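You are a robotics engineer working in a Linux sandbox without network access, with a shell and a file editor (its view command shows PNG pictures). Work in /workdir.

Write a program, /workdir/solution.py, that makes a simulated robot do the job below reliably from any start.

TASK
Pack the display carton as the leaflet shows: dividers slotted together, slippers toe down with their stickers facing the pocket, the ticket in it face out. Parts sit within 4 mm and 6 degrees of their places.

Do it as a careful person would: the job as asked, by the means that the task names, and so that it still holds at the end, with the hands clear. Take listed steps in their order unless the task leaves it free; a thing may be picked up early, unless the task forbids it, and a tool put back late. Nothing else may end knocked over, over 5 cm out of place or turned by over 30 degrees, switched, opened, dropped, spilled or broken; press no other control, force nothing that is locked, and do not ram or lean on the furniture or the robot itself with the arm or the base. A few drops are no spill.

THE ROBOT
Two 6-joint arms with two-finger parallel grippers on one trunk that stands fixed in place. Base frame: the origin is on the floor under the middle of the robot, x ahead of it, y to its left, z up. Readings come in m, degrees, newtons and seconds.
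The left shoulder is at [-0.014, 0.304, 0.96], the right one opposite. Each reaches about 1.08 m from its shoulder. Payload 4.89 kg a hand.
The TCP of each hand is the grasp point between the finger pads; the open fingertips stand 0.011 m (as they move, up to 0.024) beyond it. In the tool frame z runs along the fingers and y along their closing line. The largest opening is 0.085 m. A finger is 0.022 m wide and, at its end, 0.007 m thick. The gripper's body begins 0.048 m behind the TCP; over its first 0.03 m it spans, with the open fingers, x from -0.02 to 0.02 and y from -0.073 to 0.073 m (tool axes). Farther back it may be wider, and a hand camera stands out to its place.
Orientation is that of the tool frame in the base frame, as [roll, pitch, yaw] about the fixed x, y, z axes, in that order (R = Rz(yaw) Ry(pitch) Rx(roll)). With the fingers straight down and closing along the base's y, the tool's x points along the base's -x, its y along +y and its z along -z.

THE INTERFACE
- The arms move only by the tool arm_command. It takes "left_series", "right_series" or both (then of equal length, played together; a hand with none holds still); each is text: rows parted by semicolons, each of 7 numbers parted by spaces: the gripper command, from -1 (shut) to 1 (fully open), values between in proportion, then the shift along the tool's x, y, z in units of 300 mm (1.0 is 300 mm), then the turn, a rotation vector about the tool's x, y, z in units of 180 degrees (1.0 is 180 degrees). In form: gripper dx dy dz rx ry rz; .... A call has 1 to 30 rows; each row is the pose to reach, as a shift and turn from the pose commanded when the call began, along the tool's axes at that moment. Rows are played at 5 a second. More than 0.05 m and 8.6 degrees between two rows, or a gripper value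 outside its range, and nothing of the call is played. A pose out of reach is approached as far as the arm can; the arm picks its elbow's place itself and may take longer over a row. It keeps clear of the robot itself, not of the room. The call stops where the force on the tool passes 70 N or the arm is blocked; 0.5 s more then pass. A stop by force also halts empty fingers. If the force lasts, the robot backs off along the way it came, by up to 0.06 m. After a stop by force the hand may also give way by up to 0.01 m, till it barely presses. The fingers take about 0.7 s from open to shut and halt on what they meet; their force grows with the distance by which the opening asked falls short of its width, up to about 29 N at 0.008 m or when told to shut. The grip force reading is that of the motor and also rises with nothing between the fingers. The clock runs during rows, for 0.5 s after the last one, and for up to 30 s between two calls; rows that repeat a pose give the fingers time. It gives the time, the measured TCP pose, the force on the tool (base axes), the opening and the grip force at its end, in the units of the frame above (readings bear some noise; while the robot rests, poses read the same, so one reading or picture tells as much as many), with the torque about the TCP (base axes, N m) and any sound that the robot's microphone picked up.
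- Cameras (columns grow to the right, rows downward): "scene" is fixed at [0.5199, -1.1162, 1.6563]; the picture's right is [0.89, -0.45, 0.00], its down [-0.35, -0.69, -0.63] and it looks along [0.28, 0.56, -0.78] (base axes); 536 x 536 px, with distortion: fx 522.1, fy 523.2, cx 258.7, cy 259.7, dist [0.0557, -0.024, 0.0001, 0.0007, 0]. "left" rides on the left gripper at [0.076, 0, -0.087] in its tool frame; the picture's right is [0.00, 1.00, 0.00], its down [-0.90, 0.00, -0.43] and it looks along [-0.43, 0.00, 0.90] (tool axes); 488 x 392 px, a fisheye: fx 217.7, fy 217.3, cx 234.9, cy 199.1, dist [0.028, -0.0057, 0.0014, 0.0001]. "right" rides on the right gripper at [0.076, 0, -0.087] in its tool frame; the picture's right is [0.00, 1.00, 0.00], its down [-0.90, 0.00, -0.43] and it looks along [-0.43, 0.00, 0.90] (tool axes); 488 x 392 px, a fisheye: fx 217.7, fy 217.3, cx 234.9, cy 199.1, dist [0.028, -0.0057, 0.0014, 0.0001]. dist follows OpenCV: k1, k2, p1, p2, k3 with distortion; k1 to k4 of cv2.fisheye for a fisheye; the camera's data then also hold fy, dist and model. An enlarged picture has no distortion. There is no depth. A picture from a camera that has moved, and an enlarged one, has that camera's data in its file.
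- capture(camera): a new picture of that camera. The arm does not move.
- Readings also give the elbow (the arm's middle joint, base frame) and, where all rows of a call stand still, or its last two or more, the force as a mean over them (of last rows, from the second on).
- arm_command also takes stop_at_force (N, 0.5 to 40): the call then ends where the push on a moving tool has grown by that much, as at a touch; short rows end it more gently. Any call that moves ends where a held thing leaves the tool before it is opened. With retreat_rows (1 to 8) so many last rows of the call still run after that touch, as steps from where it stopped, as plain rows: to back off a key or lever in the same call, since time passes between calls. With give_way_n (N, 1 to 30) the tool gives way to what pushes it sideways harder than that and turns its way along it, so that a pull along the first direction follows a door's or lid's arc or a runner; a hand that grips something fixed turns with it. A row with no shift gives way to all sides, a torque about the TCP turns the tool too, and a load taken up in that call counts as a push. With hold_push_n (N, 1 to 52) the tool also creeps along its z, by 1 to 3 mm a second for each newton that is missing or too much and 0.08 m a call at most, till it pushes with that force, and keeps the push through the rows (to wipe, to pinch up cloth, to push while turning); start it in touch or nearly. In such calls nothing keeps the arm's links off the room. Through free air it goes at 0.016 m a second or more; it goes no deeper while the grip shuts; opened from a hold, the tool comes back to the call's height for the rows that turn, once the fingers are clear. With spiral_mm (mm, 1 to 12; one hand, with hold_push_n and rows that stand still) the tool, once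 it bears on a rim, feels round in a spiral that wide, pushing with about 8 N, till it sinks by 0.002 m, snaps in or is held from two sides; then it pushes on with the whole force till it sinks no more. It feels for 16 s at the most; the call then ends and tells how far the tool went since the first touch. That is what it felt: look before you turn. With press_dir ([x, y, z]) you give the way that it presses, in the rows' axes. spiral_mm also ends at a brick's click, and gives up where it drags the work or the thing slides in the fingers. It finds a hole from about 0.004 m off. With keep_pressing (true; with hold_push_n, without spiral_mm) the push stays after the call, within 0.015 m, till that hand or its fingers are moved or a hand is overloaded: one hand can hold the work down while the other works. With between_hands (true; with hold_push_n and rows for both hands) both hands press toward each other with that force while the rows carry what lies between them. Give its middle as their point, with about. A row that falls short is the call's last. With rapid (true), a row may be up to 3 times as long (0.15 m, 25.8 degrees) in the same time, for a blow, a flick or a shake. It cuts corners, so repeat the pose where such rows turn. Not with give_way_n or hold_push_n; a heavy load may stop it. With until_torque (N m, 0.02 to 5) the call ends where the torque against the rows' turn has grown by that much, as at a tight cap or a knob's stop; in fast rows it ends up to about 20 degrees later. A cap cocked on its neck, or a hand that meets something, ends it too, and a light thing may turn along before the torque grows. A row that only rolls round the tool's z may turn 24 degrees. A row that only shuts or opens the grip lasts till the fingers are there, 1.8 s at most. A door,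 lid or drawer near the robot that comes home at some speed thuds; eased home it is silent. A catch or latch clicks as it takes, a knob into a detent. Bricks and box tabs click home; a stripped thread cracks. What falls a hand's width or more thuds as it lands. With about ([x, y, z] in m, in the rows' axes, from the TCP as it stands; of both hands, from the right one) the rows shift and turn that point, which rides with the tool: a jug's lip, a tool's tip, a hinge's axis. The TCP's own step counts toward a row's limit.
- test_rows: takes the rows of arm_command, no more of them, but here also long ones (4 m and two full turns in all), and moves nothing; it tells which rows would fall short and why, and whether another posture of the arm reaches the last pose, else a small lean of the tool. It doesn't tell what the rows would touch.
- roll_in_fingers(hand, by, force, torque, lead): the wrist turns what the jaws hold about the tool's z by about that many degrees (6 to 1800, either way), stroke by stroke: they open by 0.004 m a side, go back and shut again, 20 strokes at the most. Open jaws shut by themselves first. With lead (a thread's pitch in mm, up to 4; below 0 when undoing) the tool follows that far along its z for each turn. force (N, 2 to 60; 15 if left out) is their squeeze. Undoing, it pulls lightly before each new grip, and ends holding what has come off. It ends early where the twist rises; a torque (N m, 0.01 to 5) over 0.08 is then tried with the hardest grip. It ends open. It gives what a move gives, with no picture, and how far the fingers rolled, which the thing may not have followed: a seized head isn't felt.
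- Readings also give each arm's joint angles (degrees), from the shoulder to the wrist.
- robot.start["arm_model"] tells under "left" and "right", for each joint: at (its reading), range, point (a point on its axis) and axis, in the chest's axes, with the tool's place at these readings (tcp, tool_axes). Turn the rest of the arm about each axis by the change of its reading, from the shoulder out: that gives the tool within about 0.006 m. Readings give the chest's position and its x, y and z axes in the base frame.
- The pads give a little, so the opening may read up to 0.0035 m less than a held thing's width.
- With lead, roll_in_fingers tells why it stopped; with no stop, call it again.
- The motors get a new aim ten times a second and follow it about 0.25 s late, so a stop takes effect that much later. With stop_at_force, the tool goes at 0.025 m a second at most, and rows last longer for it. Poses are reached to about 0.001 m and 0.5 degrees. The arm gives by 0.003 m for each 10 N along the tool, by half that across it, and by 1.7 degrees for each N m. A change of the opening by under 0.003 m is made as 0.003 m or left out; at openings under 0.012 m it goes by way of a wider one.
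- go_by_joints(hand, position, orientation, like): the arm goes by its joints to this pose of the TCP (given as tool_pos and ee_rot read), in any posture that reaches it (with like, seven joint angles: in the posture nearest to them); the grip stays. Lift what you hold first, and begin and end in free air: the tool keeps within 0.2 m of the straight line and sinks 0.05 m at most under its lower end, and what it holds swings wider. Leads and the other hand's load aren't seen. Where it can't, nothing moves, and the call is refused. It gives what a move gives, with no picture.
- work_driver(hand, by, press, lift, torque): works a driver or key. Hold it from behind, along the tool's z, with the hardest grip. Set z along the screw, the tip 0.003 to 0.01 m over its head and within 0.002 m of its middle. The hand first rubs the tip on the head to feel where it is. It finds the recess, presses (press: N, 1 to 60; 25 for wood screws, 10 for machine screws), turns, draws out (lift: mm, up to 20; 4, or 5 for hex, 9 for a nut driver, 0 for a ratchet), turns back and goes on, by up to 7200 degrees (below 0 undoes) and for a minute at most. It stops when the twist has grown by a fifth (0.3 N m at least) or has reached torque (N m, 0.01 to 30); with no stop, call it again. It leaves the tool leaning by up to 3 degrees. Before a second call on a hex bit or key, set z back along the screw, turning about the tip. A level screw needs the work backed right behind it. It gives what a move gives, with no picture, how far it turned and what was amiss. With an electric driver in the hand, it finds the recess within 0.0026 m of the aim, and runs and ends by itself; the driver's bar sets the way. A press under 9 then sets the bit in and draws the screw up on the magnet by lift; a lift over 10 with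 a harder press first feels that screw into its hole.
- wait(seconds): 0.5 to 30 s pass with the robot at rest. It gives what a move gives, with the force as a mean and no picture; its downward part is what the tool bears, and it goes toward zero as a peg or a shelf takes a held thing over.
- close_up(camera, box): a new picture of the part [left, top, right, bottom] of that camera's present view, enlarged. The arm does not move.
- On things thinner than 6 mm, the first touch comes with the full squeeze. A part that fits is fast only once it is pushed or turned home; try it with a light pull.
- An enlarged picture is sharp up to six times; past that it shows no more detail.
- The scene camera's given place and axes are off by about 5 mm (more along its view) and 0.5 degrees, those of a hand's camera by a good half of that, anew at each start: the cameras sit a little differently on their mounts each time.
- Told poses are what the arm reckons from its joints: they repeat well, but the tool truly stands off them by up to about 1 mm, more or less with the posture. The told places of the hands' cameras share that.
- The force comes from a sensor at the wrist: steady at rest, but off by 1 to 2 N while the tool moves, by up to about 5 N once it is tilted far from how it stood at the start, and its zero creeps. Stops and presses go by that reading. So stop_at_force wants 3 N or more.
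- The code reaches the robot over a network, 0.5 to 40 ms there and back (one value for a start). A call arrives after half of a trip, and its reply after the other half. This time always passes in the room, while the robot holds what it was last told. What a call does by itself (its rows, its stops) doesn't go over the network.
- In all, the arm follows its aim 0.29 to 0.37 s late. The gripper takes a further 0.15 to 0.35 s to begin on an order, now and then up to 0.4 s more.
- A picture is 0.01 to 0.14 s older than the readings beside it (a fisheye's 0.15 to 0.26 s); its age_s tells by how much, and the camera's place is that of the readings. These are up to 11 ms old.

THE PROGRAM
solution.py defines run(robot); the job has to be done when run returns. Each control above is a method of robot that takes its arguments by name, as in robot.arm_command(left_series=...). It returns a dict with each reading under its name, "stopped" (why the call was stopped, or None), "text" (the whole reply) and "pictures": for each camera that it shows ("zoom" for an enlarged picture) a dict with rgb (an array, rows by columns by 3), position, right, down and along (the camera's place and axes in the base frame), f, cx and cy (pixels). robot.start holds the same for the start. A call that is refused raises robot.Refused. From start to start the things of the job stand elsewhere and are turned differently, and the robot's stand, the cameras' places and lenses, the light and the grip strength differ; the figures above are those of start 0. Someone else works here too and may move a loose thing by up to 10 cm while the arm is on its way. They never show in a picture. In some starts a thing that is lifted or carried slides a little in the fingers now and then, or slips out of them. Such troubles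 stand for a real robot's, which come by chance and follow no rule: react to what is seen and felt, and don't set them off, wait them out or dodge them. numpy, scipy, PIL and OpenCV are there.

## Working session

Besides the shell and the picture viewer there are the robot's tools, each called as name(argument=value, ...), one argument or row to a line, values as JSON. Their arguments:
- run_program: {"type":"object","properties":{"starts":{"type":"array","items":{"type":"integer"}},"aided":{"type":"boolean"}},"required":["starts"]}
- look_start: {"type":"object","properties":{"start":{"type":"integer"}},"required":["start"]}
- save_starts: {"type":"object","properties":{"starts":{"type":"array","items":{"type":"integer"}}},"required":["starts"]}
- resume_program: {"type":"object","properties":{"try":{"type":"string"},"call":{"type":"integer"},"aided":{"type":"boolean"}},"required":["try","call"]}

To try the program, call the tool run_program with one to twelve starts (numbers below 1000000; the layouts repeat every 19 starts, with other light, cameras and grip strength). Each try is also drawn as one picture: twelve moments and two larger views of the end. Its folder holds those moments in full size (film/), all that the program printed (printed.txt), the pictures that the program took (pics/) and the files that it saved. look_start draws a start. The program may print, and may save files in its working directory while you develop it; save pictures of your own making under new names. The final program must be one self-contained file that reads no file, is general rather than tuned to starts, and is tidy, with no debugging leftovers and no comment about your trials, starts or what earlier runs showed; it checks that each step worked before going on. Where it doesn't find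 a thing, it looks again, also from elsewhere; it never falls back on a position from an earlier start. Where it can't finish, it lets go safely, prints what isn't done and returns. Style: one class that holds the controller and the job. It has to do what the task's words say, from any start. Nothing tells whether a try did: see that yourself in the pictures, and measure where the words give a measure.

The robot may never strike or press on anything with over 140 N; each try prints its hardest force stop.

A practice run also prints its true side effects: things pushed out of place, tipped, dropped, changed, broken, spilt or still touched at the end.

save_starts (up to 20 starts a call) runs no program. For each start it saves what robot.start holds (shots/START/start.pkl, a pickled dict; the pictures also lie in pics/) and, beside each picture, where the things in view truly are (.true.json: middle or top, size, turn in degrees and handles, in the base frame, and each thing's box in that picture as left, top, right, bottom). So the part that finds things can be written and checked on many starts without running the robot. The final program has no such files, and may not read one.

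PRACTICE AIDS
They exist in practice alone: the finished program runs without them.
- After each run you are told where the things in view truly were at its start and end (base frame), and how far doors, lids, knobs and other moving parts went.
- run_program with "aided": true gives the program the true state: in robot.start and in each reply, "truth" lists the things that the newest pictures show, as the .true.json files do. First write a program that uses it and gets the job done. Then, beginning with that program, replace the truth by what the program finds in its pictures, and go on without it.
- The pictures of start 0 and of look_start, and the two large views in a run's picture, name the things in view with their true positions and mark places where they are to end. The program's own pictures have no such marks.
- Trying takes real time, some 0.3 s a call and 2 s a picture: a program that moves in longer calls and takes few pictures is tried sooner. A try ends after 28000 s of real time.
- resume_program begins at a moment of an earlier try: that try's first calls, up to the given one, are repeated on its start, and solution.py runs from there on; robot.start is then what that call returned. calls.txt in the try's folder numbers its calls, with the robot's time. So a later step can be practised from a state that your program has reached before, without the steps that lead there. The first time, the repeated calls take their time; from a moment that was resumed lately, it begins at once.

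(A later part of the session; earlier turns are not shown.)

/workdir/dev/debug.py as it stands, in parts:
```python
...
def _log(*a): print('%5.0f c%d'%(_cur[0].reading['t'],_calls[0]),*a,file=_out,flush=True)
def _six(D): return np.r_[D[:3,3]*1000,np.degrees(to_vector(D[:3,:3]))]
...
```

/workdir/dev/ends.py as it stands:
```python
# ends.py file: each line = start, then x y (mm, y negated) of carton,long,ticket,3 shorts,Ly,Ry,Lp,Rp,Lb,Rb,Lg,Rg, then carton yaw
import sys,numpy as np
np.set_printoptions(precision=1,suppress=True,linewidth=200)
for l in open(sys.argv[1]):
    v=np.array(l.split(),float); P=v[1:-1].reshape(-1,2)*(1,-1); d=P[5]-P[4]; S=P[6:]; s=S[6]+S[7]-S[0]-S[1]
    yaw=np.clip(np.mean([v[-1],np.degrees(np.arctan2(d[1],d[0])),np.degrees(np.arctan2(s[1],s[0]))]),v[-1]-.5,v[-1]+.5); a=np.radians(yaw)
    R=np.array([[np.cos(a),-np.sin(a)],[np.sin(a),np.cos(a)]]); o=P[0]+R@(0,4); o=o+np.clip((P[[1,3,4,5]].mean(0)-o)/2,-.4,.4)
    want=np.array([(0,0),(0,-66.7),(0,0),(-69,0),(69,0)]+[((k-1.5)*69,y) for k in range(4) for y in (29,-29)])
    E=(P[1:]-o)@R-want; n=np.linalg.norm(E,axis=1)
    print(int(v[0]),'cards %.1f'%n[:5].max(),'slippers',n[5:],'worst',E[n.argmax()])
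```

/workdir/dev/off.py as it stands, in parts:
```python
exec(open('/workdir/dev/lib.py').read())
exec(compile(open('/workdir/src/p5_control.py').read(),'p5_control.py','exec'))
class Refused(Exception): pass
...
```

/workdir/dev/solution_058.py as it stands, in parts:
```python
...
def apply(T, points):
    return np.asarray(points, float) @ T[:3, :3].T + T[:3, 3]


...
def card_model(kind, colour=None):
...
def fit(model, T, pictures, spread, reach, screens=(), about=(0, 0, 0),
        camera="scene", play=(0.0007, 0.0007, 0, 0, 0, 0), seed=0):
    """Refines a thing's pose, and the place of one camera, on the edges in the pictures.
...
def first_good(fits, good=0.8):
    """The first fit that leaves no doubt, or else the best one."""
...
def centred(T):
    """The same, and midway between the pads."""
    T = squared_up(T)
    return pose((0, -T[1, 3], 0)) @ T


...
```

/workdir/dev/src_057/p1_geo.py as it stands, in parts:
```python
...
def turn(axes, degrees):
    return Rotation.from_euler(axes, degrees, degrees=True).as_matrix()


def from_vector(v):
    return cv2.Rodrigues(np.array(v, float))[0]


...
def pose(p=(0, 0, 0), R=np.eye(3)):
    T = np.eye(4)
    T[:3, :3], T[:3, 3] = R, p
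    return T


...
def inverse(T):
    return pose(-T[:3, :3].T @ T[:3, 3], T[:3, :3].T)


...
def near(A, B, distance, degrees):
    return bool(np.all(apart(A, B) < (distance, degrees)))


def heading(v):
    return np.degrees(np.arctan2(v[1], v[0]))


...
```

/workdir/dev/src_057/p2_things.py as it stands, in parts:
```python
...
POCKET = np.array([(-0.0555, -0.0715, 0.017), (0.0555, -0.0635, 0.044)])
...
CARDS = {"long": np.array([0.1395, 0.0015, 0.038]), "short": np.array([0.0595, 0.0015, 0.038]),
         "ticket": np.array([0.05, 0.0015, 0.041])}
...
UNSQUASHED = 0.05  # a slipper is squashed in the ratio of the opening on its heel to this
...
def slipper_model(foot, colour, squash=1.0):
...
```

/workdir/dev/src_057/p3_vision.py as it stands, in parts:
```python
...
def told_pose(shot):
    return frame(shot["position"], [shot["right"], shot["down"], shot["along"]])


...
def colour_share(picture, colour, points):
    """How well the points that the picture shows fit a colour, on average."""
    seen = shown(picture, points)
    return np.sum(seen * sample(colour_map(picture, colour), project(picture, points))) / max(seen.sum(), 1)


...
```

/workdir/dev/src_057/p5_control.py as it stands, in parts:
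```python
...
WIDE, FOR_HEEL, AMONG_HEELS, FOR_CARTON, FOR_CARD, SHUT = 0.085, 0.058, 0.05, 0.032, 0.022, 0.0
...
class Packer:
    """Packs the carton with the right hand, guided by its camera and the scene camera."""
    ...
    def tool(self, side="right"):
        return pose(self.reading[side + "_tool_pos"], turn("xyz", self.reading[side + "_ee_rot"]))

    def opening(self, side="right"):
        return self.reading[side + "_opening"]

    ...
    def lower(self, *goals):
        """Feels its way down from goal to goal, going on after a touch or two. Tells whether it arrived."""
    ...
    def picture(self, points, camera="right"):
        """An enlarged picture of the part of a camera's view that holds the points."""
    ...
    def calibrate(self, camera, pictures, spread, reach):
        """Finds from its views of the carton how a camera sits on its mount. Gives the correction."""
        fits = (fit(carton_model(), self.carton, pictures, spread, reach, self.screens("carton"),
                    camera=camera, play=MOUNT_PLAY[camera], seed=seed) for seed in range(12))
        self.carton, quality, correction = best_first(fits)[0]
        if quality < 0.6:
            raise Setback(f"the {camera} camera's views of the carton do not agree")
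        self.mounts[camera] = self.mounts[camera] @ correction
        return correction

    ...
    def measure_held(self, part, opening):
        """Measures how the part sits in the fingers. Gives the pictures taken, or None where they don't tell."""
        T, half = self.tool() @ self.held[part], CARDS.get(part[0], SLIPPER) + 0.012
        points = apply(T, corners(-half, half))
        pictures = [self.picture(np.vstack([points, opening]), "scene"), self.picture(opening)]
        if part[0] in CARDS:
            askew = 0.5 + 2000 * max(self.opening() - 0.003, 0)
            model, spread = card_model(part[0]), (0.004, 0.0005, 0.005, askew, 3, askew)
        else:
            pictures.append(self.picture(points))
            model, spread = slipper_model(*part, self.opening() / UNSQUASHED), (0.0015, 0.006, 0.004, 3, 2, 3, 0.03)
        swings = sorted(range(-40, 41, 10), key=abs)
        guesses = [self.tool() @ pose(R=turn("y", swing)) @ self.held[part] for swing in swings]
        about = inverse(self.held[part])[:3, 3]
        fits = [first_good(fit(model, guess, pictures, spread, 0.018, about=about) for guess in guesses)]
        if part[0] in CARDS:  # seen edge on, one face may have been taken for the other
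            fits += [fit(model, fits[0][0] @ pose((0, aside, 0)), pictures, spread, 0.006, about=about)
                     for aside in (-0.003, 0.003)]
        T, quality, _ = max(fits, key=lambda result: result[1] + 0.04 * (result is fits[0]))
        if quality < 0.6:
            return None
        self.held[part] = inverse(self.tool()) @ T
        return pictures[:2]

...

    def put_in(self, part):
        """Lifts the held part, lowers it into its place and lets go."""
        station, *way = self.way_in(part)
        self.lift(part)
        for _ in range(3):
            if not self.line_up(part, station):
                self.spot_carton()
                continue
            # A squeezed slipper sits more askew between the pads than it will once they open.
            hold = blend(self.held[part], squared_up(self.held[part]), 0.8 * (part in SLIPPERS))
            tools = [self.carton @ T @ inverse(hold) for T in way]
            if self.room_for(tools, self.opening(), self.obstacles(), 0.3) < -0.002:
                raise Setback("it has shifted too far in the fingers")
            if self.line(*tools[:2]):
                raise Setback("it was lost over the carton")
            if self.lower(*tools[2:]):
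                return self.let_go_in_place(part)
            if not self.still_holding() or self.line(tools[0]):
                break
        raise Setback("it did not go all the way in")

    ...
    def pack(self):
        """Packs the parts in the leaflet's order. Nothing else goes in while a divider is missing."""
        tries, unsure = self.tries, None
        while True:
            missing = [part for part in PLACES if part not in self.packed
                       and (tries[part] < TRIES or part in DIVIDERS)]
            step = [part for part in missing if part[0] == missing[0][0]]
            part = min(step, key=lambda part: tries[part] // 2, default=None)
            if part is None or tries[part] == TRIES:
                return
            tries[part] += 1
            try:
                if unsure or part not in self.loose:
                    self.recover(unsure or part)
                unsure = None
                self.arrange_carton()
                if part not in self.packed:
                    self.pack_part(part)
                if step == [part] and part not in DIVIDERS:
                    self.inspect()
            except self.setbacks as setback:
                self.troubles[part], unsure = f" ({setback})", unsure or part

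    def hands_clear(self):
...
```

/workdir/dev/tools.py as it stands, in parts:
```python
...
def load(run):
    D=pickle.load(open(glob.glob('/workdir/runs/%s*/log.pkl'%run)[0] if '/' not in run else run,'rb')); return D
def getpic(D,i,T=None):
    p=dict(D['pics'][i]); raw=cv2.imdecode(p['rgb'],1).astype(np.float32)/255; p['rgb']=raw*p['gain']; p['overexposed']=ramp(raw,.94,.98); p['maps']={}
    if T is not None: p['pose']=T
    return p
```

```bash
cd /workdir && cat runs/058_start1912/pics/005_zoom.json | tr -d ' \n' | cut -c1-500; echo; cat dev/lib.py | head -40; cat src/p1_geo.py | grep "^def\|^    \"\"\"" | cut -c1-110; grep "HELD\|fit.*carton_seen" runs/059_start1912/out.txt | tail -5 | cut -c1-170
```

```text
{"position":[0.729,-0.6936,1.1825],"right":[0.0027,0.9985,-0.0552],"down":[0.8197,0.0294,0.5721],"along":[0.5728,-0.0468,-0.8183],"f":333.1,"cx":239.4,"cy":421.5,"age_s":0.207}

for f in ('p0_head','p1_geo','p2_things','p3_vision','p4_arm'): exec(compile(open('/workdir/src/%s.py'%f).read(),f+'.py','exec'))
exec(open('/workdir/dev/tools.py').read())
def unit(v):
def turn(axes, degrees):
def from_vector(v):
def to_vector(R):
def pose(p=(0, 0, 0), R=np.eye(3)):
def frame(p, axes):
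    """The pose at p whose axes come nearest to the three given ones."""
def inverse(T):
def apply(T, points):
def raised(T, height):
def backed(tool, distance):
def nudge(x):
    """The pose for a shift (m) and a rotation vector (degrees)."""
def pivot(point, axis, degrees):
def blend(A, B, share):
def apart(A, B):
    """Distance (m) and angle (degrees) between two poses."""
def near(A, B, distance, degrees):
def heading(v):
def angle_about(axis, a, b):
    """The turn about the axis that takes direction a to direction b."""
def corners(low, high):
def ramp(x, zero, one):
  557 c289   fit 329 carton_seen q 0.94 [ 0.1  0.   0.1  0.   0.  -0. ] cam [-0.3 -0.2  0.   0.   0.   0. ] [96, 97, 98]
  571 c296 HELD f354 q0.99 w2.8 [ 1.7  0.5  0.2 -0.2  0.1  0.1]
  571 c296   fit 357 carton_seen q 0.92 [ 0.2 -0.  -0.   0.   0.  -0. ] cam [-0.2 -0.1  0.   0.   0.   0. ] [99, 100]
  580 c302   fit 358 carton_seen q 0.96 [-0.2  0.2 -0.1  0.   0.  -0.1] cam [ 0.2 -0.   0.   0.   0.   0. ] [101, 102]
  584 c306   fit 360 carton_seen q 0.93 [-0.6 -0.1  0.3  0.   0.   0. ] cam [-0.1 -0.5  0.   0.   0.   0. ] [103, 104, 105]
```

```bash
cd /workdir && cat > dev/replay.py <<'E'
# replay.py run start.pkl|log.pkl : runs the debug build on the pictures of an earlier try (ideal arm); writes /tmp/rp/<run>/
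import sys,os,glob,json,pickle
run,src=sys.argv[1:3]; S=pickle.load(open(src,'rb')); S=S.get('start',S); S.pop('truth',None); folder='/workdir/runs/'+run
code=''.join(open(f).read() for f in sorted(glob.glob('/workdir/src/p*.py')))+open('/workdir/dev/debug.py').read()
os.makedirs('/tmp/rp/'+run,exist_ok=True); os.chdir('/tmp/rp/'+run)
files=sorted(glob.glob(folder+'/pics/*_zoom.png'),key=lambda s:int(s.split('/')[-1].split('_')[0])); calls=[l.split() for l in open(folder+'/calls.txt')]
it=iter(files); calls=[(float(c[1]),c[3],next(it) if c[3]=='close_up' else None) for c in calls]
exec(compile(code,'sol','exec'))
class Off(Exception): pass
class R:
    start=S
    class Refused(Exception): pass
    k=0
    def arm_command(s,left_series=None,right_series=None,**o):
        p=_cur[0]; side='left' if left_series else 'right'; row=np.array((left_series or right_series).split(';')[-1].split(),float)
        T=p.tool(side)@pose(row[1:4]*.3,from_vector(row[4:]*np.pi)); w=(row[0]+1)/2*WIDE
        if calls[s.k][1]=='arm_command': s.k+=1
        else: _log('REPLAY extra move')
        for c in itertools.takewhile(lambda c:c[2],calls[s.k:]):
            j=json.load(open(c[2][:-3]+'json'))
            if j['position'][2]<1.5 and side=='right':
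                U=told_pose(j)@inverse(inverse(pose(S['right_tool_pos'],turn('xyz',S['right_ee_rot'])))@told_pose(S['pictures']['right']))
                if not near(U,T,0.003,1): _log('REPLAY off',_six(inverse(T)@U))
                T=U
        if w<1e-4:
            w=p.opening(side); f=sys._getframe()
            while f and f.f_code.co_name not in('close_on','arrange_carton'): f=f.f_back
            if f: w=0.006 if 'part' not in f.f_locals else 0.0028 if f.f_locals['part'][0] in CARDS else 0.031
        return {'t':calls[s.k-1][0],side+'_tool_pos':T[:3,3],side+'_ee_rot':Rotation.from_matrix(T[:3,:3]).as_euler('xyz',True),side+'_opening':w,'stopped':None}
    def close_up(s,camera,box):
        while not calls[s.k][2]: s.k+=1; _log('REPLAY missing move')
        f=calls[s.k][2]; s.k+=1; j=json.load(open(f[:-3]+'json'))
        if (j['position'][2]>1.5)!=(camera=='scene'): raise Off('other camera at call %d'%s.k)
        return {'pictures':{'zoom':{**j,'rgb':cv2.imread(f)[...,::-1].copy()}}}
run(R())
E
sed -i 's/^run,src=sys.argv\[1:3\]/name,src=sys.argv[1:3]/; s#/workdir/runs/.+run#XX#; s/+run,exist_ok/+name,exist_ok/; s#\x27/tmp/rp/\x27+run)#\x27/tmp/rp/\x27+name)#; s#runs/\x27+run$#runs/\x27+name#; s#\x27XX#\x27/workdir/runs/\x27+name#' dev/replay.py; sed -n 3,5p dev/replay.py | cut -c1-200; time python3 dev/replay.py 058_start1912 runs/059_start1912/log.pkl; grep -c . /tmp/rp/058_start1912/out.txt; grep "REPLAY\|SETBACK" /tmp/rp/058_start1912/out.txt | head -20 | cut -c1-150; tail -3 /tmp/rp/058_start1912/out.txt | cut -c1-150
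```

```text
name,src=sys.argv[1:3]; S=pickle.load(open(src,'rb')); S=S.get('start',S); S.pop('truth',None); folder='/workdir/runs/'+name
code=''.join(open(f).read() for f in sorted(glob.glob('/workdir/src/p*.py')))+open('/workdir/dev/debug.py').read()
os.makedirs('/tmp/rp/'+name,exist_ok=True); os.chdir('/tmp/rp/'+name)
EXC spot_carton other camera at call 330
EXC ther camera at call %d'%s.k)
                                                  ^^^^^^^^^^^^^^^^^^^^^^^^^^^^^^^^^^^^^^^^
Off: other camera at call 330

820
  344 c174 REPLAY off [ 2.2  1.6 -1.4  0.  -0.2 -0.5]
  561 c287 REPLAY missing move
  561 c287 REPLAY missing move
  626 c327 REPLAY off [-258.8  -40.5 -154.9   -4.6  -10.1  -87.2]
  629 c327 SETBACK in line_up ('ticket', 'card') the arm did not arrive (None)
  629 c328 REPLAY extra move
  629 c329 REPLAY extra move
  629 c330 SETBACK in spot_carton other camera at call 330
    if (j['position'][2]>1.5)!=(camera=='scene'): raise Off('other camera at call %d'%s.k)
                                                  ^^^^^^^^^^^^^^^^^^^^^^^^^^^^^^^^^^^^^^^^
Off: other camera at call 330
real	0m46.065s
user	0m53.281s
sys	0m0.755s
```

```bash
cd /workdir; awk '$1>=536 && $1<=566' /tmp/rp/058_start1912/out.txt | grep -v "fit.*sits_well\|c[0-9]* sits_well" | cut -c1-165 | head -50
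```

```text
  538 c271   fit 294 carton_seen q 0.94 [ 0.5  0.2  0.1  0.   0.  -0.2] cam [-0.2 -0.   0.   0.   0.   0. ] [87, 88]
  538 c271 PLACED ('left', 'yellow') [ 0.9  1.   0.3 -0.5 -2.8  0.2] 
  538 c271 inspect
  540 c275   fit 296 carton_seen q 0.94 [-0.3  0.3  0.2  0.   0.   0. ] cam [-0.1 -0.4  0.   0.   0.   0. ] [89, 90, 91]
  540 c275 PLACED ('left', 'green') [ 2.6 -0.   0.4 -0.2 -1.2  0.7] 
  540 c275 PLACED ('left', 'blue') [ 2.2 -0.4  0.4 -0.2 -0.3 -0.1] 
  540 c275 PLACED ('left', 'pink') [ 1.5 -0.2  0.3 -0.6 -2.   0.7] 
  540 c275 PLACED ('left', 'yellow') [ 0.7  0.5  0.3 -0.5 -2.8  0.2] 
  540 c275 PLACED ('right', 'yellow') [-1.1 -0.2 -0.7 -0.3  1.1  0.4] 
  540 c275 PLACED ('right', 'pink') [-2.5  0.9  0.4  0.   0.1 -0. ] 
  540 c275 PLACED ('right', 'blue') [-1.   1.4 -0.6 -0.3  0.8  0.2] 
  540 c275 PLACED ('right', 'green') [ 0.7  0.5  0.3 -0.2  3.4 -0.1] 
  540 c275 arrange_carton
  540 c275 pack_part ('ticket', 'card')
  540 c275 take_card ('ticket', 'card')
  545 c276 close_on ('ticket', 'card') (0.001, 0.006)
  549 c278   opening 2.8 0.0 [-0. -0.  0. -0.  0. -0.]
  549 c278 put_in ('ticket', 'card')
  551 c279 line_up ('ticket', 'card')
  554 c280 measure_held ('ticket', 'card')
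  554 c282   fit 315 measure_held q 0.99 [-0.4  0.2  0.3 -0.1  0.3  0.1] cam [ 0.3 -0.1  0.   0.   0.   0. ] [92, 93]
  554 c282   fit 316 measure_held q 0.98 [ 6.1 -1.1  4.6 -0.2  0.1 -0.1] cam [-0.7  0.1  0.   0.   0.   0. ] [92, 93]
  554 c282   fit 317 measure_held q 0.94 [-8.2  1.3 -7.8  1.4  1.4  0.3] cam [ 0.6 -0.1  0.   0.   0.   0. ] [92, 93]
  554 c282 HELD f315 q0.99 w2.8 [-0.4  0.2  0.3 -0.1  0.3  0.1]
  554 c282   fit 318 carton_seen q 0.93 [ 0.7 -0.   0.   0.   0.  -0. ] cam [0.2 0.  0.  0.  0.  0. ] [92, 93]
  558 c284 let_go_in_place ('ticket', 'card')
  558 c284 release 0.015
  561 c287 REPLAY missing move
  561 c287 REPLAY missing move
  561 c288   fit 319 carton_seen q 0.87 [-0.3  1.   0.   0.   0.  -0.2] cam [ 0.1 -0.2  0.   0.   0.   0. ] [94, 95]
  561 c288 PLACED ('ticket', 'card') [ 2.9 -2.4 -0.9 -0.5  0.5  0.4] NOTE bad q 0.61 f320
  561 c288 inspect ('ticket', 'card')
```

```bash
cd /workdir && cat dev/tools.py | head -24 | cut -c1-220; cat > /tmp/t3.py <<'E'
exec(open('/workdir/dev/lib.py').read())
np.set_printoptions(precision=2,suppress=True,linewidth=200)
rows=[];keep=[]
for d in sorted(glob.glob('/workdir/runs/05[0-9]_*/log.pkl')+glob.glob('/workdir/runs/04[6-9]_*/log.pkl'))+['/tmp/rp/058_start1912/log.pkl']:
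    D=load(d); groups={}
    for f in D['fits']:
        if f['name']=='measure_held' and len(f['pics'])==2: groups.setdefault(f['pics'][0][0],[]).append(f)
    for i,fs in groups.items():
        tool=D['pics'][i]['tool']; half=fs[0]['model'][0]['solids'][0][:,0].max(); kind=min(CARDS,key=lambda k:abs(CARDS[k][0]-half))
        first=max(fs[:-2],key=lambda f:f['result'][1]); three=[first]+fs[-2:]
        ys=[(inverse(f['result'][0])@tool)[1,3]*1e3 for f in three]; qs=[f['result'][1] for f in three]; k=int(np.argmax(np.array(qs)+(.04,0,0)))
        rows.append((d[-21:-8],kind,k,np.array(ys),np.array(qs),D['pics'][i]['opening']*1e3))
        keep.append(dict(run=d,kind=kind,tool=tool,opening=D['pics'][i]['opening'],T=fs[0]['T'],best=three[k]['result'][0],pics=[({**D['pics'][j],'truth':None},P) for j,P in fs[0]['pics']]))
pickle.dump(keep,open('/tmp/held.pkl','wb'))
for kind in CARDS:
    R=[r for r in rows if r[1]==kind and r[4][r[2]]>.6]; y=np.array([r[3][r[2]] for r in R])
    print(kind,len(R),'y pct',np.percentile(y,[0,2,16,50,84,98,100]),'alt chosen',sum(r[2]>0 for r in R),'rival within .04:',sum(any(abs(r[3][k]-r[3][r[2]])>2 and r[4][k]>r[4][r[2]]-.04 for k in range(3)) for r in R))
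for r in rows:
    if (r[2] and abs(r[3][r[2]]-r[3][0])>1) or abs(r[3][r[2]])>1.6: print(*r)
E
python3 /tmp/t3.py | cut -c1-150 | head -40
```

```text
import pickle,json,glob,sys,os,time
np.set_printoptions(precision=2,suppress=True,linewidth=170)
def mk(c,corr=np.eye(4),gain=1):
    return dict(overexposed=ramp(c['rgb'].astype(np.float32)/255,.94,.98),rgb=c['rgb'].astype(np.float32)/255*np.float32(gain),f=c['f'],centre=np.array([c['cx'],c['cy']]),pose=told_pose(c)@corr,hands=hand_boxes(c['tool']
def draw(pic,items,scale=1,screens=()):
    im=cv2.resize((np.clip(pic['rgb'],0,1)*255).astype(np.uint8),None,fx=scale,fy=scale,interpolation=cv2.INTER_CUBIC if scale>1 else cv2.INTER_AREA)
    for model,T in items:
      for part in model:
        pts,n,tab=edge_candidates(part,T,pic,0.002+part['tolerance'],screens)
        if not len(pts): continue
        px=project(pic,apply(T,pts))
        ok=np.any((tab[:,7:]>0.2)&(np.abs(tab[:,2:7]-(px*n).sum(1)[:,None])<2.2*tab[:,1:2]),1)
        for p,o in zip(px,ok): cv2.circle(im,tuple(np.round(((np.clip(p,-50,2000)+0.5)*scale-0.5)*16).astype(int).tolist()),14,(0,255,0) if o else (255,0,255),-1,cv2.LINE_AA,4)
    return im
def sheet(ims,cols,out='/workdir/dev/a.png',labels=None):
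    h=max(i.shape[0] for i in ims);w=max(i.shape[1] for i in ims)
    W=np.zeros((h*((len(ims)+cols-1)//cols),w*min(cols,len(ims)),3),np.uint8)
    for k,i in enumerate(ims):
        if i.dtype!=np.uint8: i=(np.clip(i,0,1)*255).astype(np.uint8)
        if i.ndim==2: i=np.dstack([i]*3)
        W[h*(k//cols):h*(k//cols)+i.shape[0],w*(k%cols):w*(k%cols)+i.shape[1]]=i
        if labels: cv2.putText(W,str(labels[k]),(w*(k%cols)+4,h*(k//cols)+14),0,0.45,(255,255,0),1,cv2.LINE_AA)
    cv2.imwrite(out,W[...,::-1])
def brief(T): return '%s %.1f'%((T[:3,3]*1000).round(1),heading(T[:3,0]))
long 72 y pct [-0.92 -0.81 -0.46 -0.13  0.47  1.14  1.19] alt chosen 0 rival within .04: 1
short 208 y pct [-1.14 -0.91 -0.5  -0.12  0.28  0.88  1.1 ] alt chosen 0 rival within .04: 2
ticket 63 y pct [-1.23 -0.92 -0.51 -0.01  0.3   2.53  2.61] alt chosen 2 rival within .04: 53
s/048_start80 ticket 1 [-0.32  2.6  -2.8 ] [0.92 0.98 0.76] 2.8
s/048_start80 ticket 0 [2.61 5.45 0.78] [0.98 0.98 0.99] 2.8
s/054_start62 ticket 1 [-0.07  2.29 -2.7 ] [0.85 0.97 0.95] 2.9
s/054_start62 ticket 0 [ 2.16  3.2  -0.1 ] [0.93 0.9  0.91] 2.9
```

```bash
cd /workdir; for r in 048_start80 054_start62; do echo $r; awk '/pack_part .*ticket/{f=1} f' runs/$r/out.txt | grep "HELD\|touch\|STOP\|let_go\|PLACED .*ticket\|SETBACK\|opening" | cut -c1-140 | head -16; done; diff <(grep -n "aside" dev/src_051/p5_control.py) <(grep -n "aside" src/p5_control.py) | head -3 | cut -c1-100; for d in runs/0*/solution.py; do if grep -q "seen edge on" $d; then echo first $d; break; fi; done
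```

```text
048_start80
  811 c416   opening 2.8 31.8 [ 0.5  0.4 -0.2  0.  -0.2  0. ]
  816 c420 HELD f436 q0.98 w2.8 [-2.2 -3.   1.9 -0.   0.1 -0.1]
  821 c424   touch row 1 (right hand): the force on the tool changed by as muc [-0.6, -0.3, 4.5] 0.0028
  822 c425   touch row 1 (right hand): the force on the tool changed by as muc [0.7, -0.5, 0.7] 0.0028
  823 c426   touch row 1 (right hand): the force on the tool changed by as muc [0.4, -0.4, 0.5] 0.0028
  829 c431 HELD f441 q0.99 w2.8 [ 1.3  1.9 -0.9  0.1  0.3 -0.1]
  834 c435   touch row 1 (right hand): the force on the tool changed by as muc [-0.4, -0.2, 2.9] 0.0028
  835 c436   touch row 1 (right hand): the force on the tool changed by as muc [0.5, -0.8, 1.3] 0.0028
  836 c437   touch row 1 (right hand): the force on the tool changed by as muc [1.1, -0.8, 0.6] 0.0028
  842 c442 HELD f444 q0.98 w2.8 [-1.5 -1.5  2.2  0.   0.3  0.1]
  850 c446 let_go_in_place ('ticket', 'card')
  854 c450 PLACED ('ticket', 'card') [-0.1  0.5  1.1 -0.3  0.1  0.5] 
  858 c454 PLACED ('ticket', 'card') [ 0.5  0.3  0.2 -0.3  0.1  0.5] 
  872 c459   opening 28.0 33.4 [-0.3 -0.4  0.2  0.4  0.  -0. ]
  874 c460 let_go_in_place ('left', 'green')
  894 c471   opening 27.6 36.7 [-0.1 -0.3 -0.6  0.2  0.  -0. ]
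054_start62
  575 c285   opening 2.9 37.7 [ 0.2 -0.1 -0.5  0.  -0.   0. ]
  580 c289 HELD f280 q0.97 w2.9 [-1.3 -0.9 -2.8  1.4  1.7  0.5]
  582 c291   touch row 2 (right hand): the force on the tool changed by as muc [0.2, -0.1, -0.2] 0.0029
  583 c292   touch row 1 (right hand): the force on the tool changed by as muc [0.7, -0.4, -0.6] 0.0029
  584 c293   touch row 2 (right hand): the force on the tool changed by as muc [-0.3, 0.3, 0.4] 0.0029
  591 c298 HELD f283 q0.93 w2.9 [ 3.2  0.2  2.7  0.1 -0.3 -0.1]
  593 c300   touch row 4 (right hand): the force on the tool changed by as muc [0.1, -0.7, 0.7] 0.0029
  596 c300 let_go_in_place ('ticket', 'card')
  600 c304 PLACED ('ticket', 'card') [ 0.1 -0.3  0.2 -0.6 -0.3  0. ] 
  604 c308 PLACED ('ticket', 'card') [-0.6  0.   0.8 -0.2 -0.1 -0. ] 
  617 c313   opening 27.1 40.3 [ 0.4  1.7  0.1  0.3  0.  -0. ]
  619 c314 let_go_in_place ('right', 'yellow') 0.05
  640 c325   opening 27.1 41.3 [ 0.2  0.7 -0.2  0.1 -0.  -0. ]
  642 c326 let_go_in_place ('right', 'pink') 0.05
  652 c336 PLACED ('ticket', 'card') [-0.7  0.   0.8 -0.2 -0.1 -0. ] 
  665 c341   opening 27.1 40.3 [-0.1  0.7  0.5  0.2 -0.   0. ]
1,8c1,10
< 473:        for aside in (0, 0.0015, -0.0015, 0.003, -0.003, 0):
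< 474:            self.line(raised(tool @ pose((0, aside, 0)), 0.03))
first runs/045_start65/solution.py
```

```bash
cd /workdir; cat > /tmp/t3.py <<'E'
exec(open('/workdir/dev/lib.py').read())
keep=[]
for d in sorted(glob.glob('/workdir/runs/05[0-9]_*/log.pkl')+glob.glob('/workdir/runs/04[3-9]_*/log.pkl'))+['/tmp/rp/058_start1912/log.pkl']:
    D=load(d); groups={}
    for f in D['fits']:
        if f['name']=='measure_held' and len(f['pics'])==2: groups.setdefault(f['pics'][0][0],[]).append(f)
    for i,fs in groups.items():
        P=D['pics'][i]; half=fs[0]['model'][0]['solids'][0][:,0].max(); kind=min(CARDS,key=lambda k:abs(CARDS[k][0]-half))
        tr=[np.array(t['centre']) for t in P['truth'] or [] if t['name'].startswith({'ticket':'size'}.get(kind,kind))] or [fs[0]['result'][0][:3,3]]
        c=min(tr,key=lambda c:np.linalg.norm(c-fs[0]['T'][:3,3]))
        if np.linalg.norm(c-fs[0]['T'][:3,3])<.04: keep.append(dict(run=d[-21:-8],kind=kind,tool=P['tool'],opening=P['opening'],T=fs[0]['T'],true=c,D={'pics':{j:{**D['pics'][j],'truth':None} for j,_ in fs[0]['pics']}},pics=fs[0]['pics']))
pickle.dump(keep,open('/tmp/held.pkl','wb')); print(len(keep),keep[3]['true'].tolist())
E
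python3 /tmp/t3.py; cat > /tmp/t4.py <<'E'
exec(open('/workdir/dev/lib.py').read())
K=pickle.load(open('/tmp/held.pkl','rb'))
def meas(k,pics,v,seed):
    tool=k['tool']; held=inverse(tool)@k['T']; askew=0.5+2000*max(k['opening']-0.003,0); model=card_model(k['kind'])
    if v!='old': held=centred(held)
    spread=(0.004,{'old':.0005,'A':0,'B':.0005,'C':.0001}[v],0.005,askew,3,askew); about=inverse(held)[:3,3]
    guesses=[tool@pose(R=turn('y',s))@held for s in sorted(range(-40,41,10),key=abs)]
    fits=[first_good(fit(model,g,pics,spread,0.018,about=about,seed=seed) for g in guesses)]
    if v=='old':
        fits+=[fit(model,fits[0][0]@pose((0,a,0)),pics,spread,0.006,about=about,seed=seed) for a in (-.003,.003)]
        return max(fits,key=lambda r:r[1]+.04*(r is fits[0]))
    return fits[0]
for v in sys.argv[1:]:
    E={c:[] for c in CARDS}; bad=[]
    for k in K:
        pics=[getpic(k['D'],j,P) for j,P in k['pics']]
        for seed in range(3 if k['kind']=='ticket' else 1):
            T,q,_=meas(k,pics,v,seed); e=-apply(inverse(T),k['true'])*1e3; E[k['kind']].append(np.r_[e,q])
            if np.linalg.norm(e*(1,2,.7))>4.5 or q<.7: bad.append('%s %s %s q%.2f w%.1f'%(k['run'],k['kind'],e.round(1),q,k['opening']*1e3))
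    for c,e in E.items(): e=np.array(e); print(v,c,len(e),'mean',e.mean(0),'std',e.std(0))
    print(len(bad),*bad[:8],sep='\n  ')
E
export OMP_NUM_THREADS=1; (python3 /tmp/t4.py old C > /tmp/o1 &  python3 /tmp/t4.py A B > /tmp/o2; wait); cat /tmp/o1 /tmp/o2
```

```text
393 [0.892, -0.523, 0.928]
old long 81 mean [ 0.57 -0.19  0.74  0.9 ] std [0.88 0.6  0.54 0.03]
old short 240 mean [-0.08 -0.01  0.5   0.96] std [0.78 0.72 0.6  0.02]
old ticket 216 mean [-0.01 -0.15  0.21  0.97] std [1.14 0.74 1.17 0.02]
9
  s/046_start74 ticket [ 4.6  4.6 -9.4] q0.94 w2.7
  s/048_start80 ticket [-1.7 -2.4  2. ] q0.98 w2.8
  s/048_start80 ticket [-1.7 -2.4  2. ] q0.98 w2.8
  s/048_start80 ticket [-1.7 -2.4  2. ] q0.98 w2.8
  s/048_start80 ticket [-1.3 -2.7  1.6] q0.98 w2.8
  s/048_start80 ticket [-1.3 -2.7  1.6] q0.98 w2.8
  s/048_start80 ticket [-1.3 -2.7  1.6] q0.98 w2.8
  s/048_start83 ticket [-3.2 -0.  -4.7] q0.98 w2.7
C long 81 mean [ 0.51 -0.21  0.71  0.89] std [0.9  0.4  0.59 0.03]
C short 240 mean [-0.08 -0.11  0.52  0.96] std [0.8  0.56 0.68 0.03]
C ticket 216 mean [ 0.06 -0.18  0.37  0.97] std [1.14 0.39 1.06 0.03]
1
  s/046_start70 ticket [-5.  -0.   0.6] q0.98 w2.7
A long 81 mean [ 0.64 -0.23  0.71  0.89] std [1.26 0.41 0.72 0.03]
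A short 240 mean [-0.07 -0.14  0.52  0.95] std [0.8  0.56 0.69 0.03]
A ticket 216 mean [ 0.09 -0.2   0.38  0.96] std [1.13 0.38 1.07 0.03]
3
  s/045_start65 long [ 4.5 -0.2  3.5] q0.82 w2.6
  s/046_start70 ticket [-5.  -0.   0.6] q0.98 w2.7
  s/051_start90 long [5.4 0.4 3. ] q0.84 w2.8
B long 81 mean [ 0.46 -0.16  0.7   0.9 ] std [1.03 0.58 0.56 0.03]
B short 240 mean [-0.12 -0.05  0.53  0.96] std [0.76 0.72 0.6  0.02]
B ticket 216 mean [-0.07 -0.08  0.27  0.97] std [1.18 0.52 1.15 0.03]
7
  s/046_start70 ticket [-4.5 -0.2  0.8] q0.98 w2.7
  s/046_start70 ticket [-4.5 -0.2  0.8] q0.98 w2.7
  s/048_start83 ticket [-2.8  2.2 -5. ] q0.86 w2.7
  s/048_start88 long [-4.7  0.7  0. ] q0.80 w2.8
  s/054_start62 ticket [-3.5  0.6 -5.8] q0.93 w2.9
  s/054_start62 ticket [-3.5  0.6 -5.8] q0.92 w2.9
  /057_start132 ticket [ 3.6  3.  -2.6] q0.87 w3.0
```

```bash
cd /workdir && python3 dev/replay.py 058_start1909 runs/059_start1909/log.pkl | head -1; grep "REPLAY\|SETBACK\|set_straight\|NOTE" /tmp/rp/058_start1909/out.txt | head -50 | cut -c1-120; python3 - <<'E'
p='/workdir/src/p5_control.py'; s=open(p).read()
a=s.index('        if part[0] in CARDS:\n            askew = 0.5'); b=s.index('        if quality < 0.6:\n            return None')
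s=s[:a]+'''        if part[0] in CARDS:  # the pads tell its plane better than the pictures do
            held, askew = centred(self.held[part]), 0.5 + 2000 * max(self.opening() - 0.003, 0)
            model, spread = card_model(part[0]), (0.004, 0.0002 * askew, 0.005, askew, 3, askew)
        else:
            held, pictures = self.held[part], [*pictures, self.picture(points)]
            model, spread = slipper_model(*part, self.opening() / UNSQUASHED), (0.0015, 0.006, 0.004, 3, 2, 3, 0.03)
        guesses = [self.tool() @ pose(R=turn("y", swing)) @ held for swing in sorted(range(-40, 41, 10), key=abs)]
        about = inverse(held)[:3, 3]
        T, quality, _ = first_good(fit(model, guess, pictures, spread, 0.018, about=about) for guess in guesses)
'''+s[b:]
s=s.replace('''    def put_in(self, part):
''','''    def pocket_missed(self):
        """Tells whether the lowered ticket hides the pocket's front."""
        front = apply(self.carton, [(x, POCKET[0, 1], 0.03) for x in np.linspace(-0.04, 0.04, 20)])
        return colour_share(self.picture(front, "scene"), "pale", front) > 0.5

    def put_in(self, part):
''').replace('''            if self.lower(*tools[2:]):
''','''            if self.lower(*tools[2:]) and not (part[0] == "ticket" and self.pocket_missed()):
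''')
open(p,'w').write(s)
E
cat > /tmp/t5.py <<'E'
exec(open('/workdir/dev/lib.py').read())
out=[]
for d in ['/tmp/rp/058_start1912/log.pkl']+sorted(glob.glob('/workdir/runs/05[1479]_*/log.pkl')):
    D=load(d); F=D['fits']
    for a,f in zip(F,F[1:]):
        if f['name']=='sits_well' and a['name']=='carton_seen' and len(f['model'])==1 and 'solids' in f['model'][0]:
            p=getpic(D,*f['pics'][1]); front=apply(a['result'][0],[(x,POCKET[0,1],0.03) for x in np.linspace(-.04,.04,20)])
            out.append('%s:%.0f:%.2f'%(d.split('start')[1][:-8],heading(a['result'][0][:3,0]),colour_share(p,'pale',front))); break
print(*out)
E
python3 /tmp/t5.py
```

```text
EXC spot_carton other camera at call 234
  116 c57 REPLAY off [ 3.1 -0.2 -0.1 -0.2 -1.   0.7]
  127 c63 REPLAY missing move
  242 c121 SETBACK in approach_slipper ('left', 'blue') it is not where it was
  328 c160 REPLAY off [ 1.2  0.6 -2.9 -0.2 -0.3  0.1]
  468 c231 REPLAY off [  0.7  -0.   -0.    3.9 -17.3   1.2]
  474 c231 SETBACK in line_up ('right', 'pink') the arm did not arrive (None)
  474 c232 REPLAY extra move
  474 c233 REPLAY extra move
  474 c233 REPLAY off [34.   9.6 18.7  0.   0.  -0. ]
  474 c235 REPLAY extra move
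  474 c235 REPLAY off [ 144.8 -223.8 -146.7   23.7   -3.5  159.8]
  475 c236 REPLAY extra move
  475 c236 REPLAY off [ 9.1  1.1 -6.3 -0.3  0.8 -0.3]
  475 c236 SETBACK in lay_down ('right', 'pink') the arm did not arrive (None)
  475 c237 REPLAY extra move
  475 c238 REPLAY extra move
  475 c238 REPLAY off [34.   9.6 18.7  0.   0.  -0. ]
  475 c239 SETBACK in spot_carton other camera at call 234
1912:-88:0.91 80:-70:0.00 85:-85:0.00 86:-82:0.00 89:-103:0.00 90:-84:0.00 91:-97:0.00 92:-83:0.00 93:-98:0.00 120:-86:0.00 121:-95:0.00 122:-93:0.00 123:-83:0.00 124:-83:0.00 125:-94:0.00 62:-92:0.00 63:-85:0.00 64:-96:0.00 97:-90:0.00 98:-93:0.00 99:-70:0.00 126:-88:0.00 127:-103:0.00 128:-84:0.00 129:-97:0.00 130:-83:0.00 131:-99:0.00 132:-91:0.00 133:-76:0.00 134:-78:0.00 140:-95:0.00 159:-96:0.00 178:-96:0.00 1909:-83:0.00 1912:-89:0.00
```

```bash
cd /workdir && python3 - <<'E'
p='dev/replay.py'; s=open(p).read()
s=s.replace("run(R())","""_tv=Packer.travel
def _travel(s,*a):
    try: _tv(s,*a)
    except Setback as e:
        if 'arrive' not in str(e): raise
Packer.travel=_travel
if len(sys.argv)>3: Packer.pocket_missed=lambda s:False
run(R())""")
open(p,'w').write(s)
E
python3 dev/replay.py 058_start1909 runs/059_start1909/log.pkl old | head -1; awk '$1>460' /tmp/rp/058_start1909/out.txt | grep "REPLAY\|SETBACK\|pack_part\|NOTE" | head -40 | cut -c1-120
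```

```text
EXC pack_part other camera at call 473
  468 c231 REPLAY off [  0.7  -0.   -0.    3.9 -17.3   1.2]
  492 c244 PLACED ('right', 'pink') [-3.  -0.6 -0.8  0.   0.5 -0.7] NOTE bad q 0.71 f289
  495 c248 PLACED ('left', 'pink') [ 3.3 -1.   0.4 -0.4 -1.2  1.4] NOTE bad q 0.99 f299
  495 c248 PLACED ('right', 'pink') [-2.5 -1.9  0.4  0.1  0.6  0.1] NOTE bad q 0.81 f310
  495 c248 pack_part ('left', 'pink')
  521 c264 pack_part ('right', 'pink')
  544 c276 pack_part ('right', 'blue')
  544 c277 REPLAY off [-1.   1.7 -2.4  0.1 -0.4  0.2]
  564 c283 REPLAY missing move
  564 c286 REPLAY off [  1.6  -0.5  -0.9   3.4 -17.1   0.4]
  581 c293 REPLAY off [ 19.7   1.    1.6  -0.1 -17.5  -0.2]
  583 c295 pack_part ('right', 'green')
  597 c302 REPLAY missing move
  622 c318 PLACED ('left', 'blue') [ 3.9 -1.2  0.4 -0.6  0.6 -0.4] NOTE bad q 0.82 f350
  622 c318 PLACED ('left', 'yellow') [-5.  -0.1 -0.1 -0.6 -8.5  0.4] NOTE bad q 0.89 f352
  622 c318 pack_part ('left', 'yellow')
  649 c330 pack_part ('left', 'blue')
  673 c346 PLACED ('right', 'pink') [ 5.3  0.1  0.8 -0.5  8.2 -1. ] NOTE bad q 0.82 f400
  673 c346 pack_part ('right', 'pink')
  702 c362 PLACED ('left', 'pink') [ 3.8  0.1  0.4 -0.4  0.4  0.2] NOTE bad q 0.99 f424
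  702 c362 pack_part ('left', 'pink')
  729 c378 PLACED ('left', 'green') [ 3.1 -0.7  0.4 -0.3 -0.4  0.7] NOTE bad q 0.99 f457
  729 c378 PLACED ('left', 'yellow') [ 3.9  0.1  0.4 -0.8 -0.4 -0.5] NOTE bad q 0.83 f460
  729 c378 pack_part ('left', 'green')
  751 c389 REPLAY missing move
  751 c390 pack_part ('left', 'yellow')
  778 c406 PLACED ('left', 'blue') [ 3.4  0.7  0.4 -0.8 -0.8 -1. ] NOTE bad q 0.84 f487
  778 c406 pack_part ('left', 'blue')
  804 c422 PLACED ('right', 'green') [-3.1 -1.8  0.3 -0.1 -1.7 -0.1] NOTE bad q 0.83 f536
  804 c422 pack_part ('right', 'green')
  826 c433 REPLAY missing move
  831 c438 PLACED ('left', 'green') [ 3.   0.8  0.4 -0.3 -0.4  0.5] NOTE bad q 0.99 f540
  831 c438 PLACED ('left', 'blue') [-3.3  1.4 -0.1 -1.2 -8.7  0.3] NOTE bad q 0.96 f541
  831 c438 pack_part ('left', 'green')
  854 c448 REPLAY off [-2.1 69.5 -2.9 -0.1 -0.1  0. ]
  856 c450 PLACED ('left', 'green') [ 3.2  0.7  0.4 -0.3 -0.2  0.5] NOTE bad q 0.99 f565
  858 c454 PLACED ('left', 'green') [ 3.1  0.9  0.4 -0.3 -0.2  0.5] NOTE bad q 0.98 f567
  858 c454 pack_part ('left', 'green')
  882 c466 pack_part ('left', 'blue')
  882 c467 REPLAY off [  71.3   43.7 -174.7    5.1   -1.5    9.2]
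```

View /workdir/runs/058_start1909/film.png

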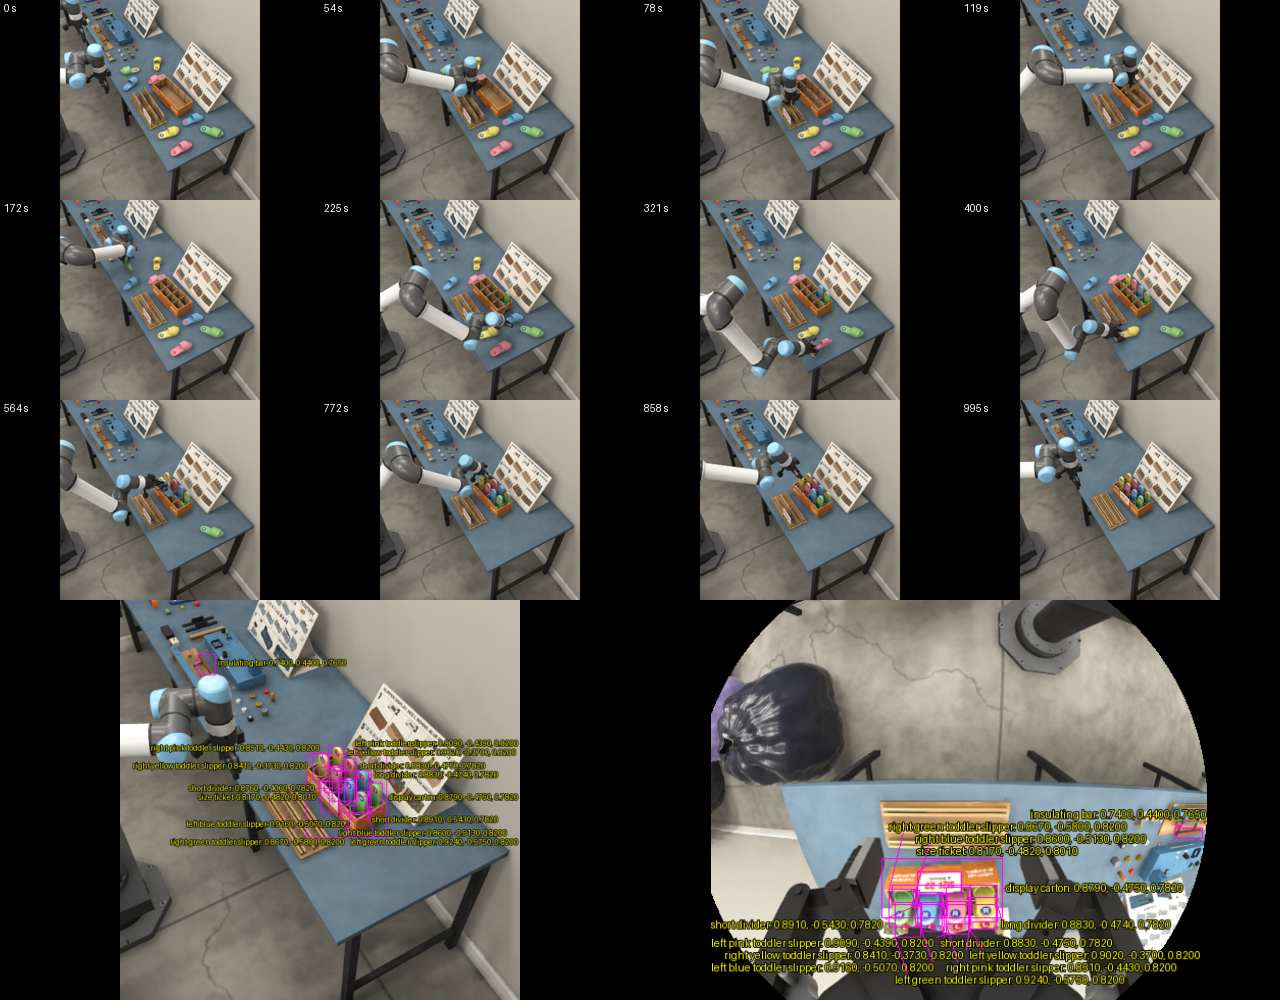

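```bash
cd /workdir && python3 - <<'E'
p='src/p5_control.py'; s=open(p).read()
s=s.replace('''            except self.setbacks as setback:
                self.troubles[part]''','''            except self.setbacks as setback:
                print(f"{' '.join(part)}: {setback}")
                self.troubles[part]''')
open(p,'w').write(s)
E
./build.sh && awk 'length>120' solution.py; python3 -c "import ast;ast.parse(open('/workdir/solution.py').read())"; sed -n '/def measure_held/,/def measure_near/p' solution.py; cp -r src dev/src_060
```

```text
1828 solution.py
    def measure_held(self, part, opening):
        """Measures how the part sits in the fingers. Gives the pictures taken, or None where they don't tell."""
        T, half = self.tool() @ self.held[part], CARDS.get(part[0], SLIPPER) + 0.012
        points = apply(T, corners(-half, half))
        pictures = [self.picture(np.vstack([points, opening]), "scene"), self.picture(opening)]
        if part[0] in CARDS:  # the pads tell its plane better than the pictures do
            held, askew = centred(self.held[part]), 0.5 + 2000 * max(self.opening() - 0.003, 0)
            model, spread = card_model(part[0]), (0.004, 0.0002 * askew, 0.005, askew, 3, askew)
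        else:
            held, pictures = self.held[part], [*pictures, self.picture(points)]
            model, spread = slipper_model(*part, self.opening() / UNSQUASHED), (0.0015, 0.006, 0.004, 3, 2, 3, 0.03)
        guesses = [self.tool() @ pose(R=turn("y", swing)) @ held for swing in sorted(range(-40, 41, 10), key=abs)]
        about = inverse(held)[:3, 3]
        T, quality, _ = first_good(fit(model, guess, pictures, spread, 0.018, about=about) for guess in guesses)
        if quality < 0.6:
            return None
        self.held[part] = inverse(self.tool()) @ T
        return pictures[:2]

    def measure_near(self, part, station, opening):
```

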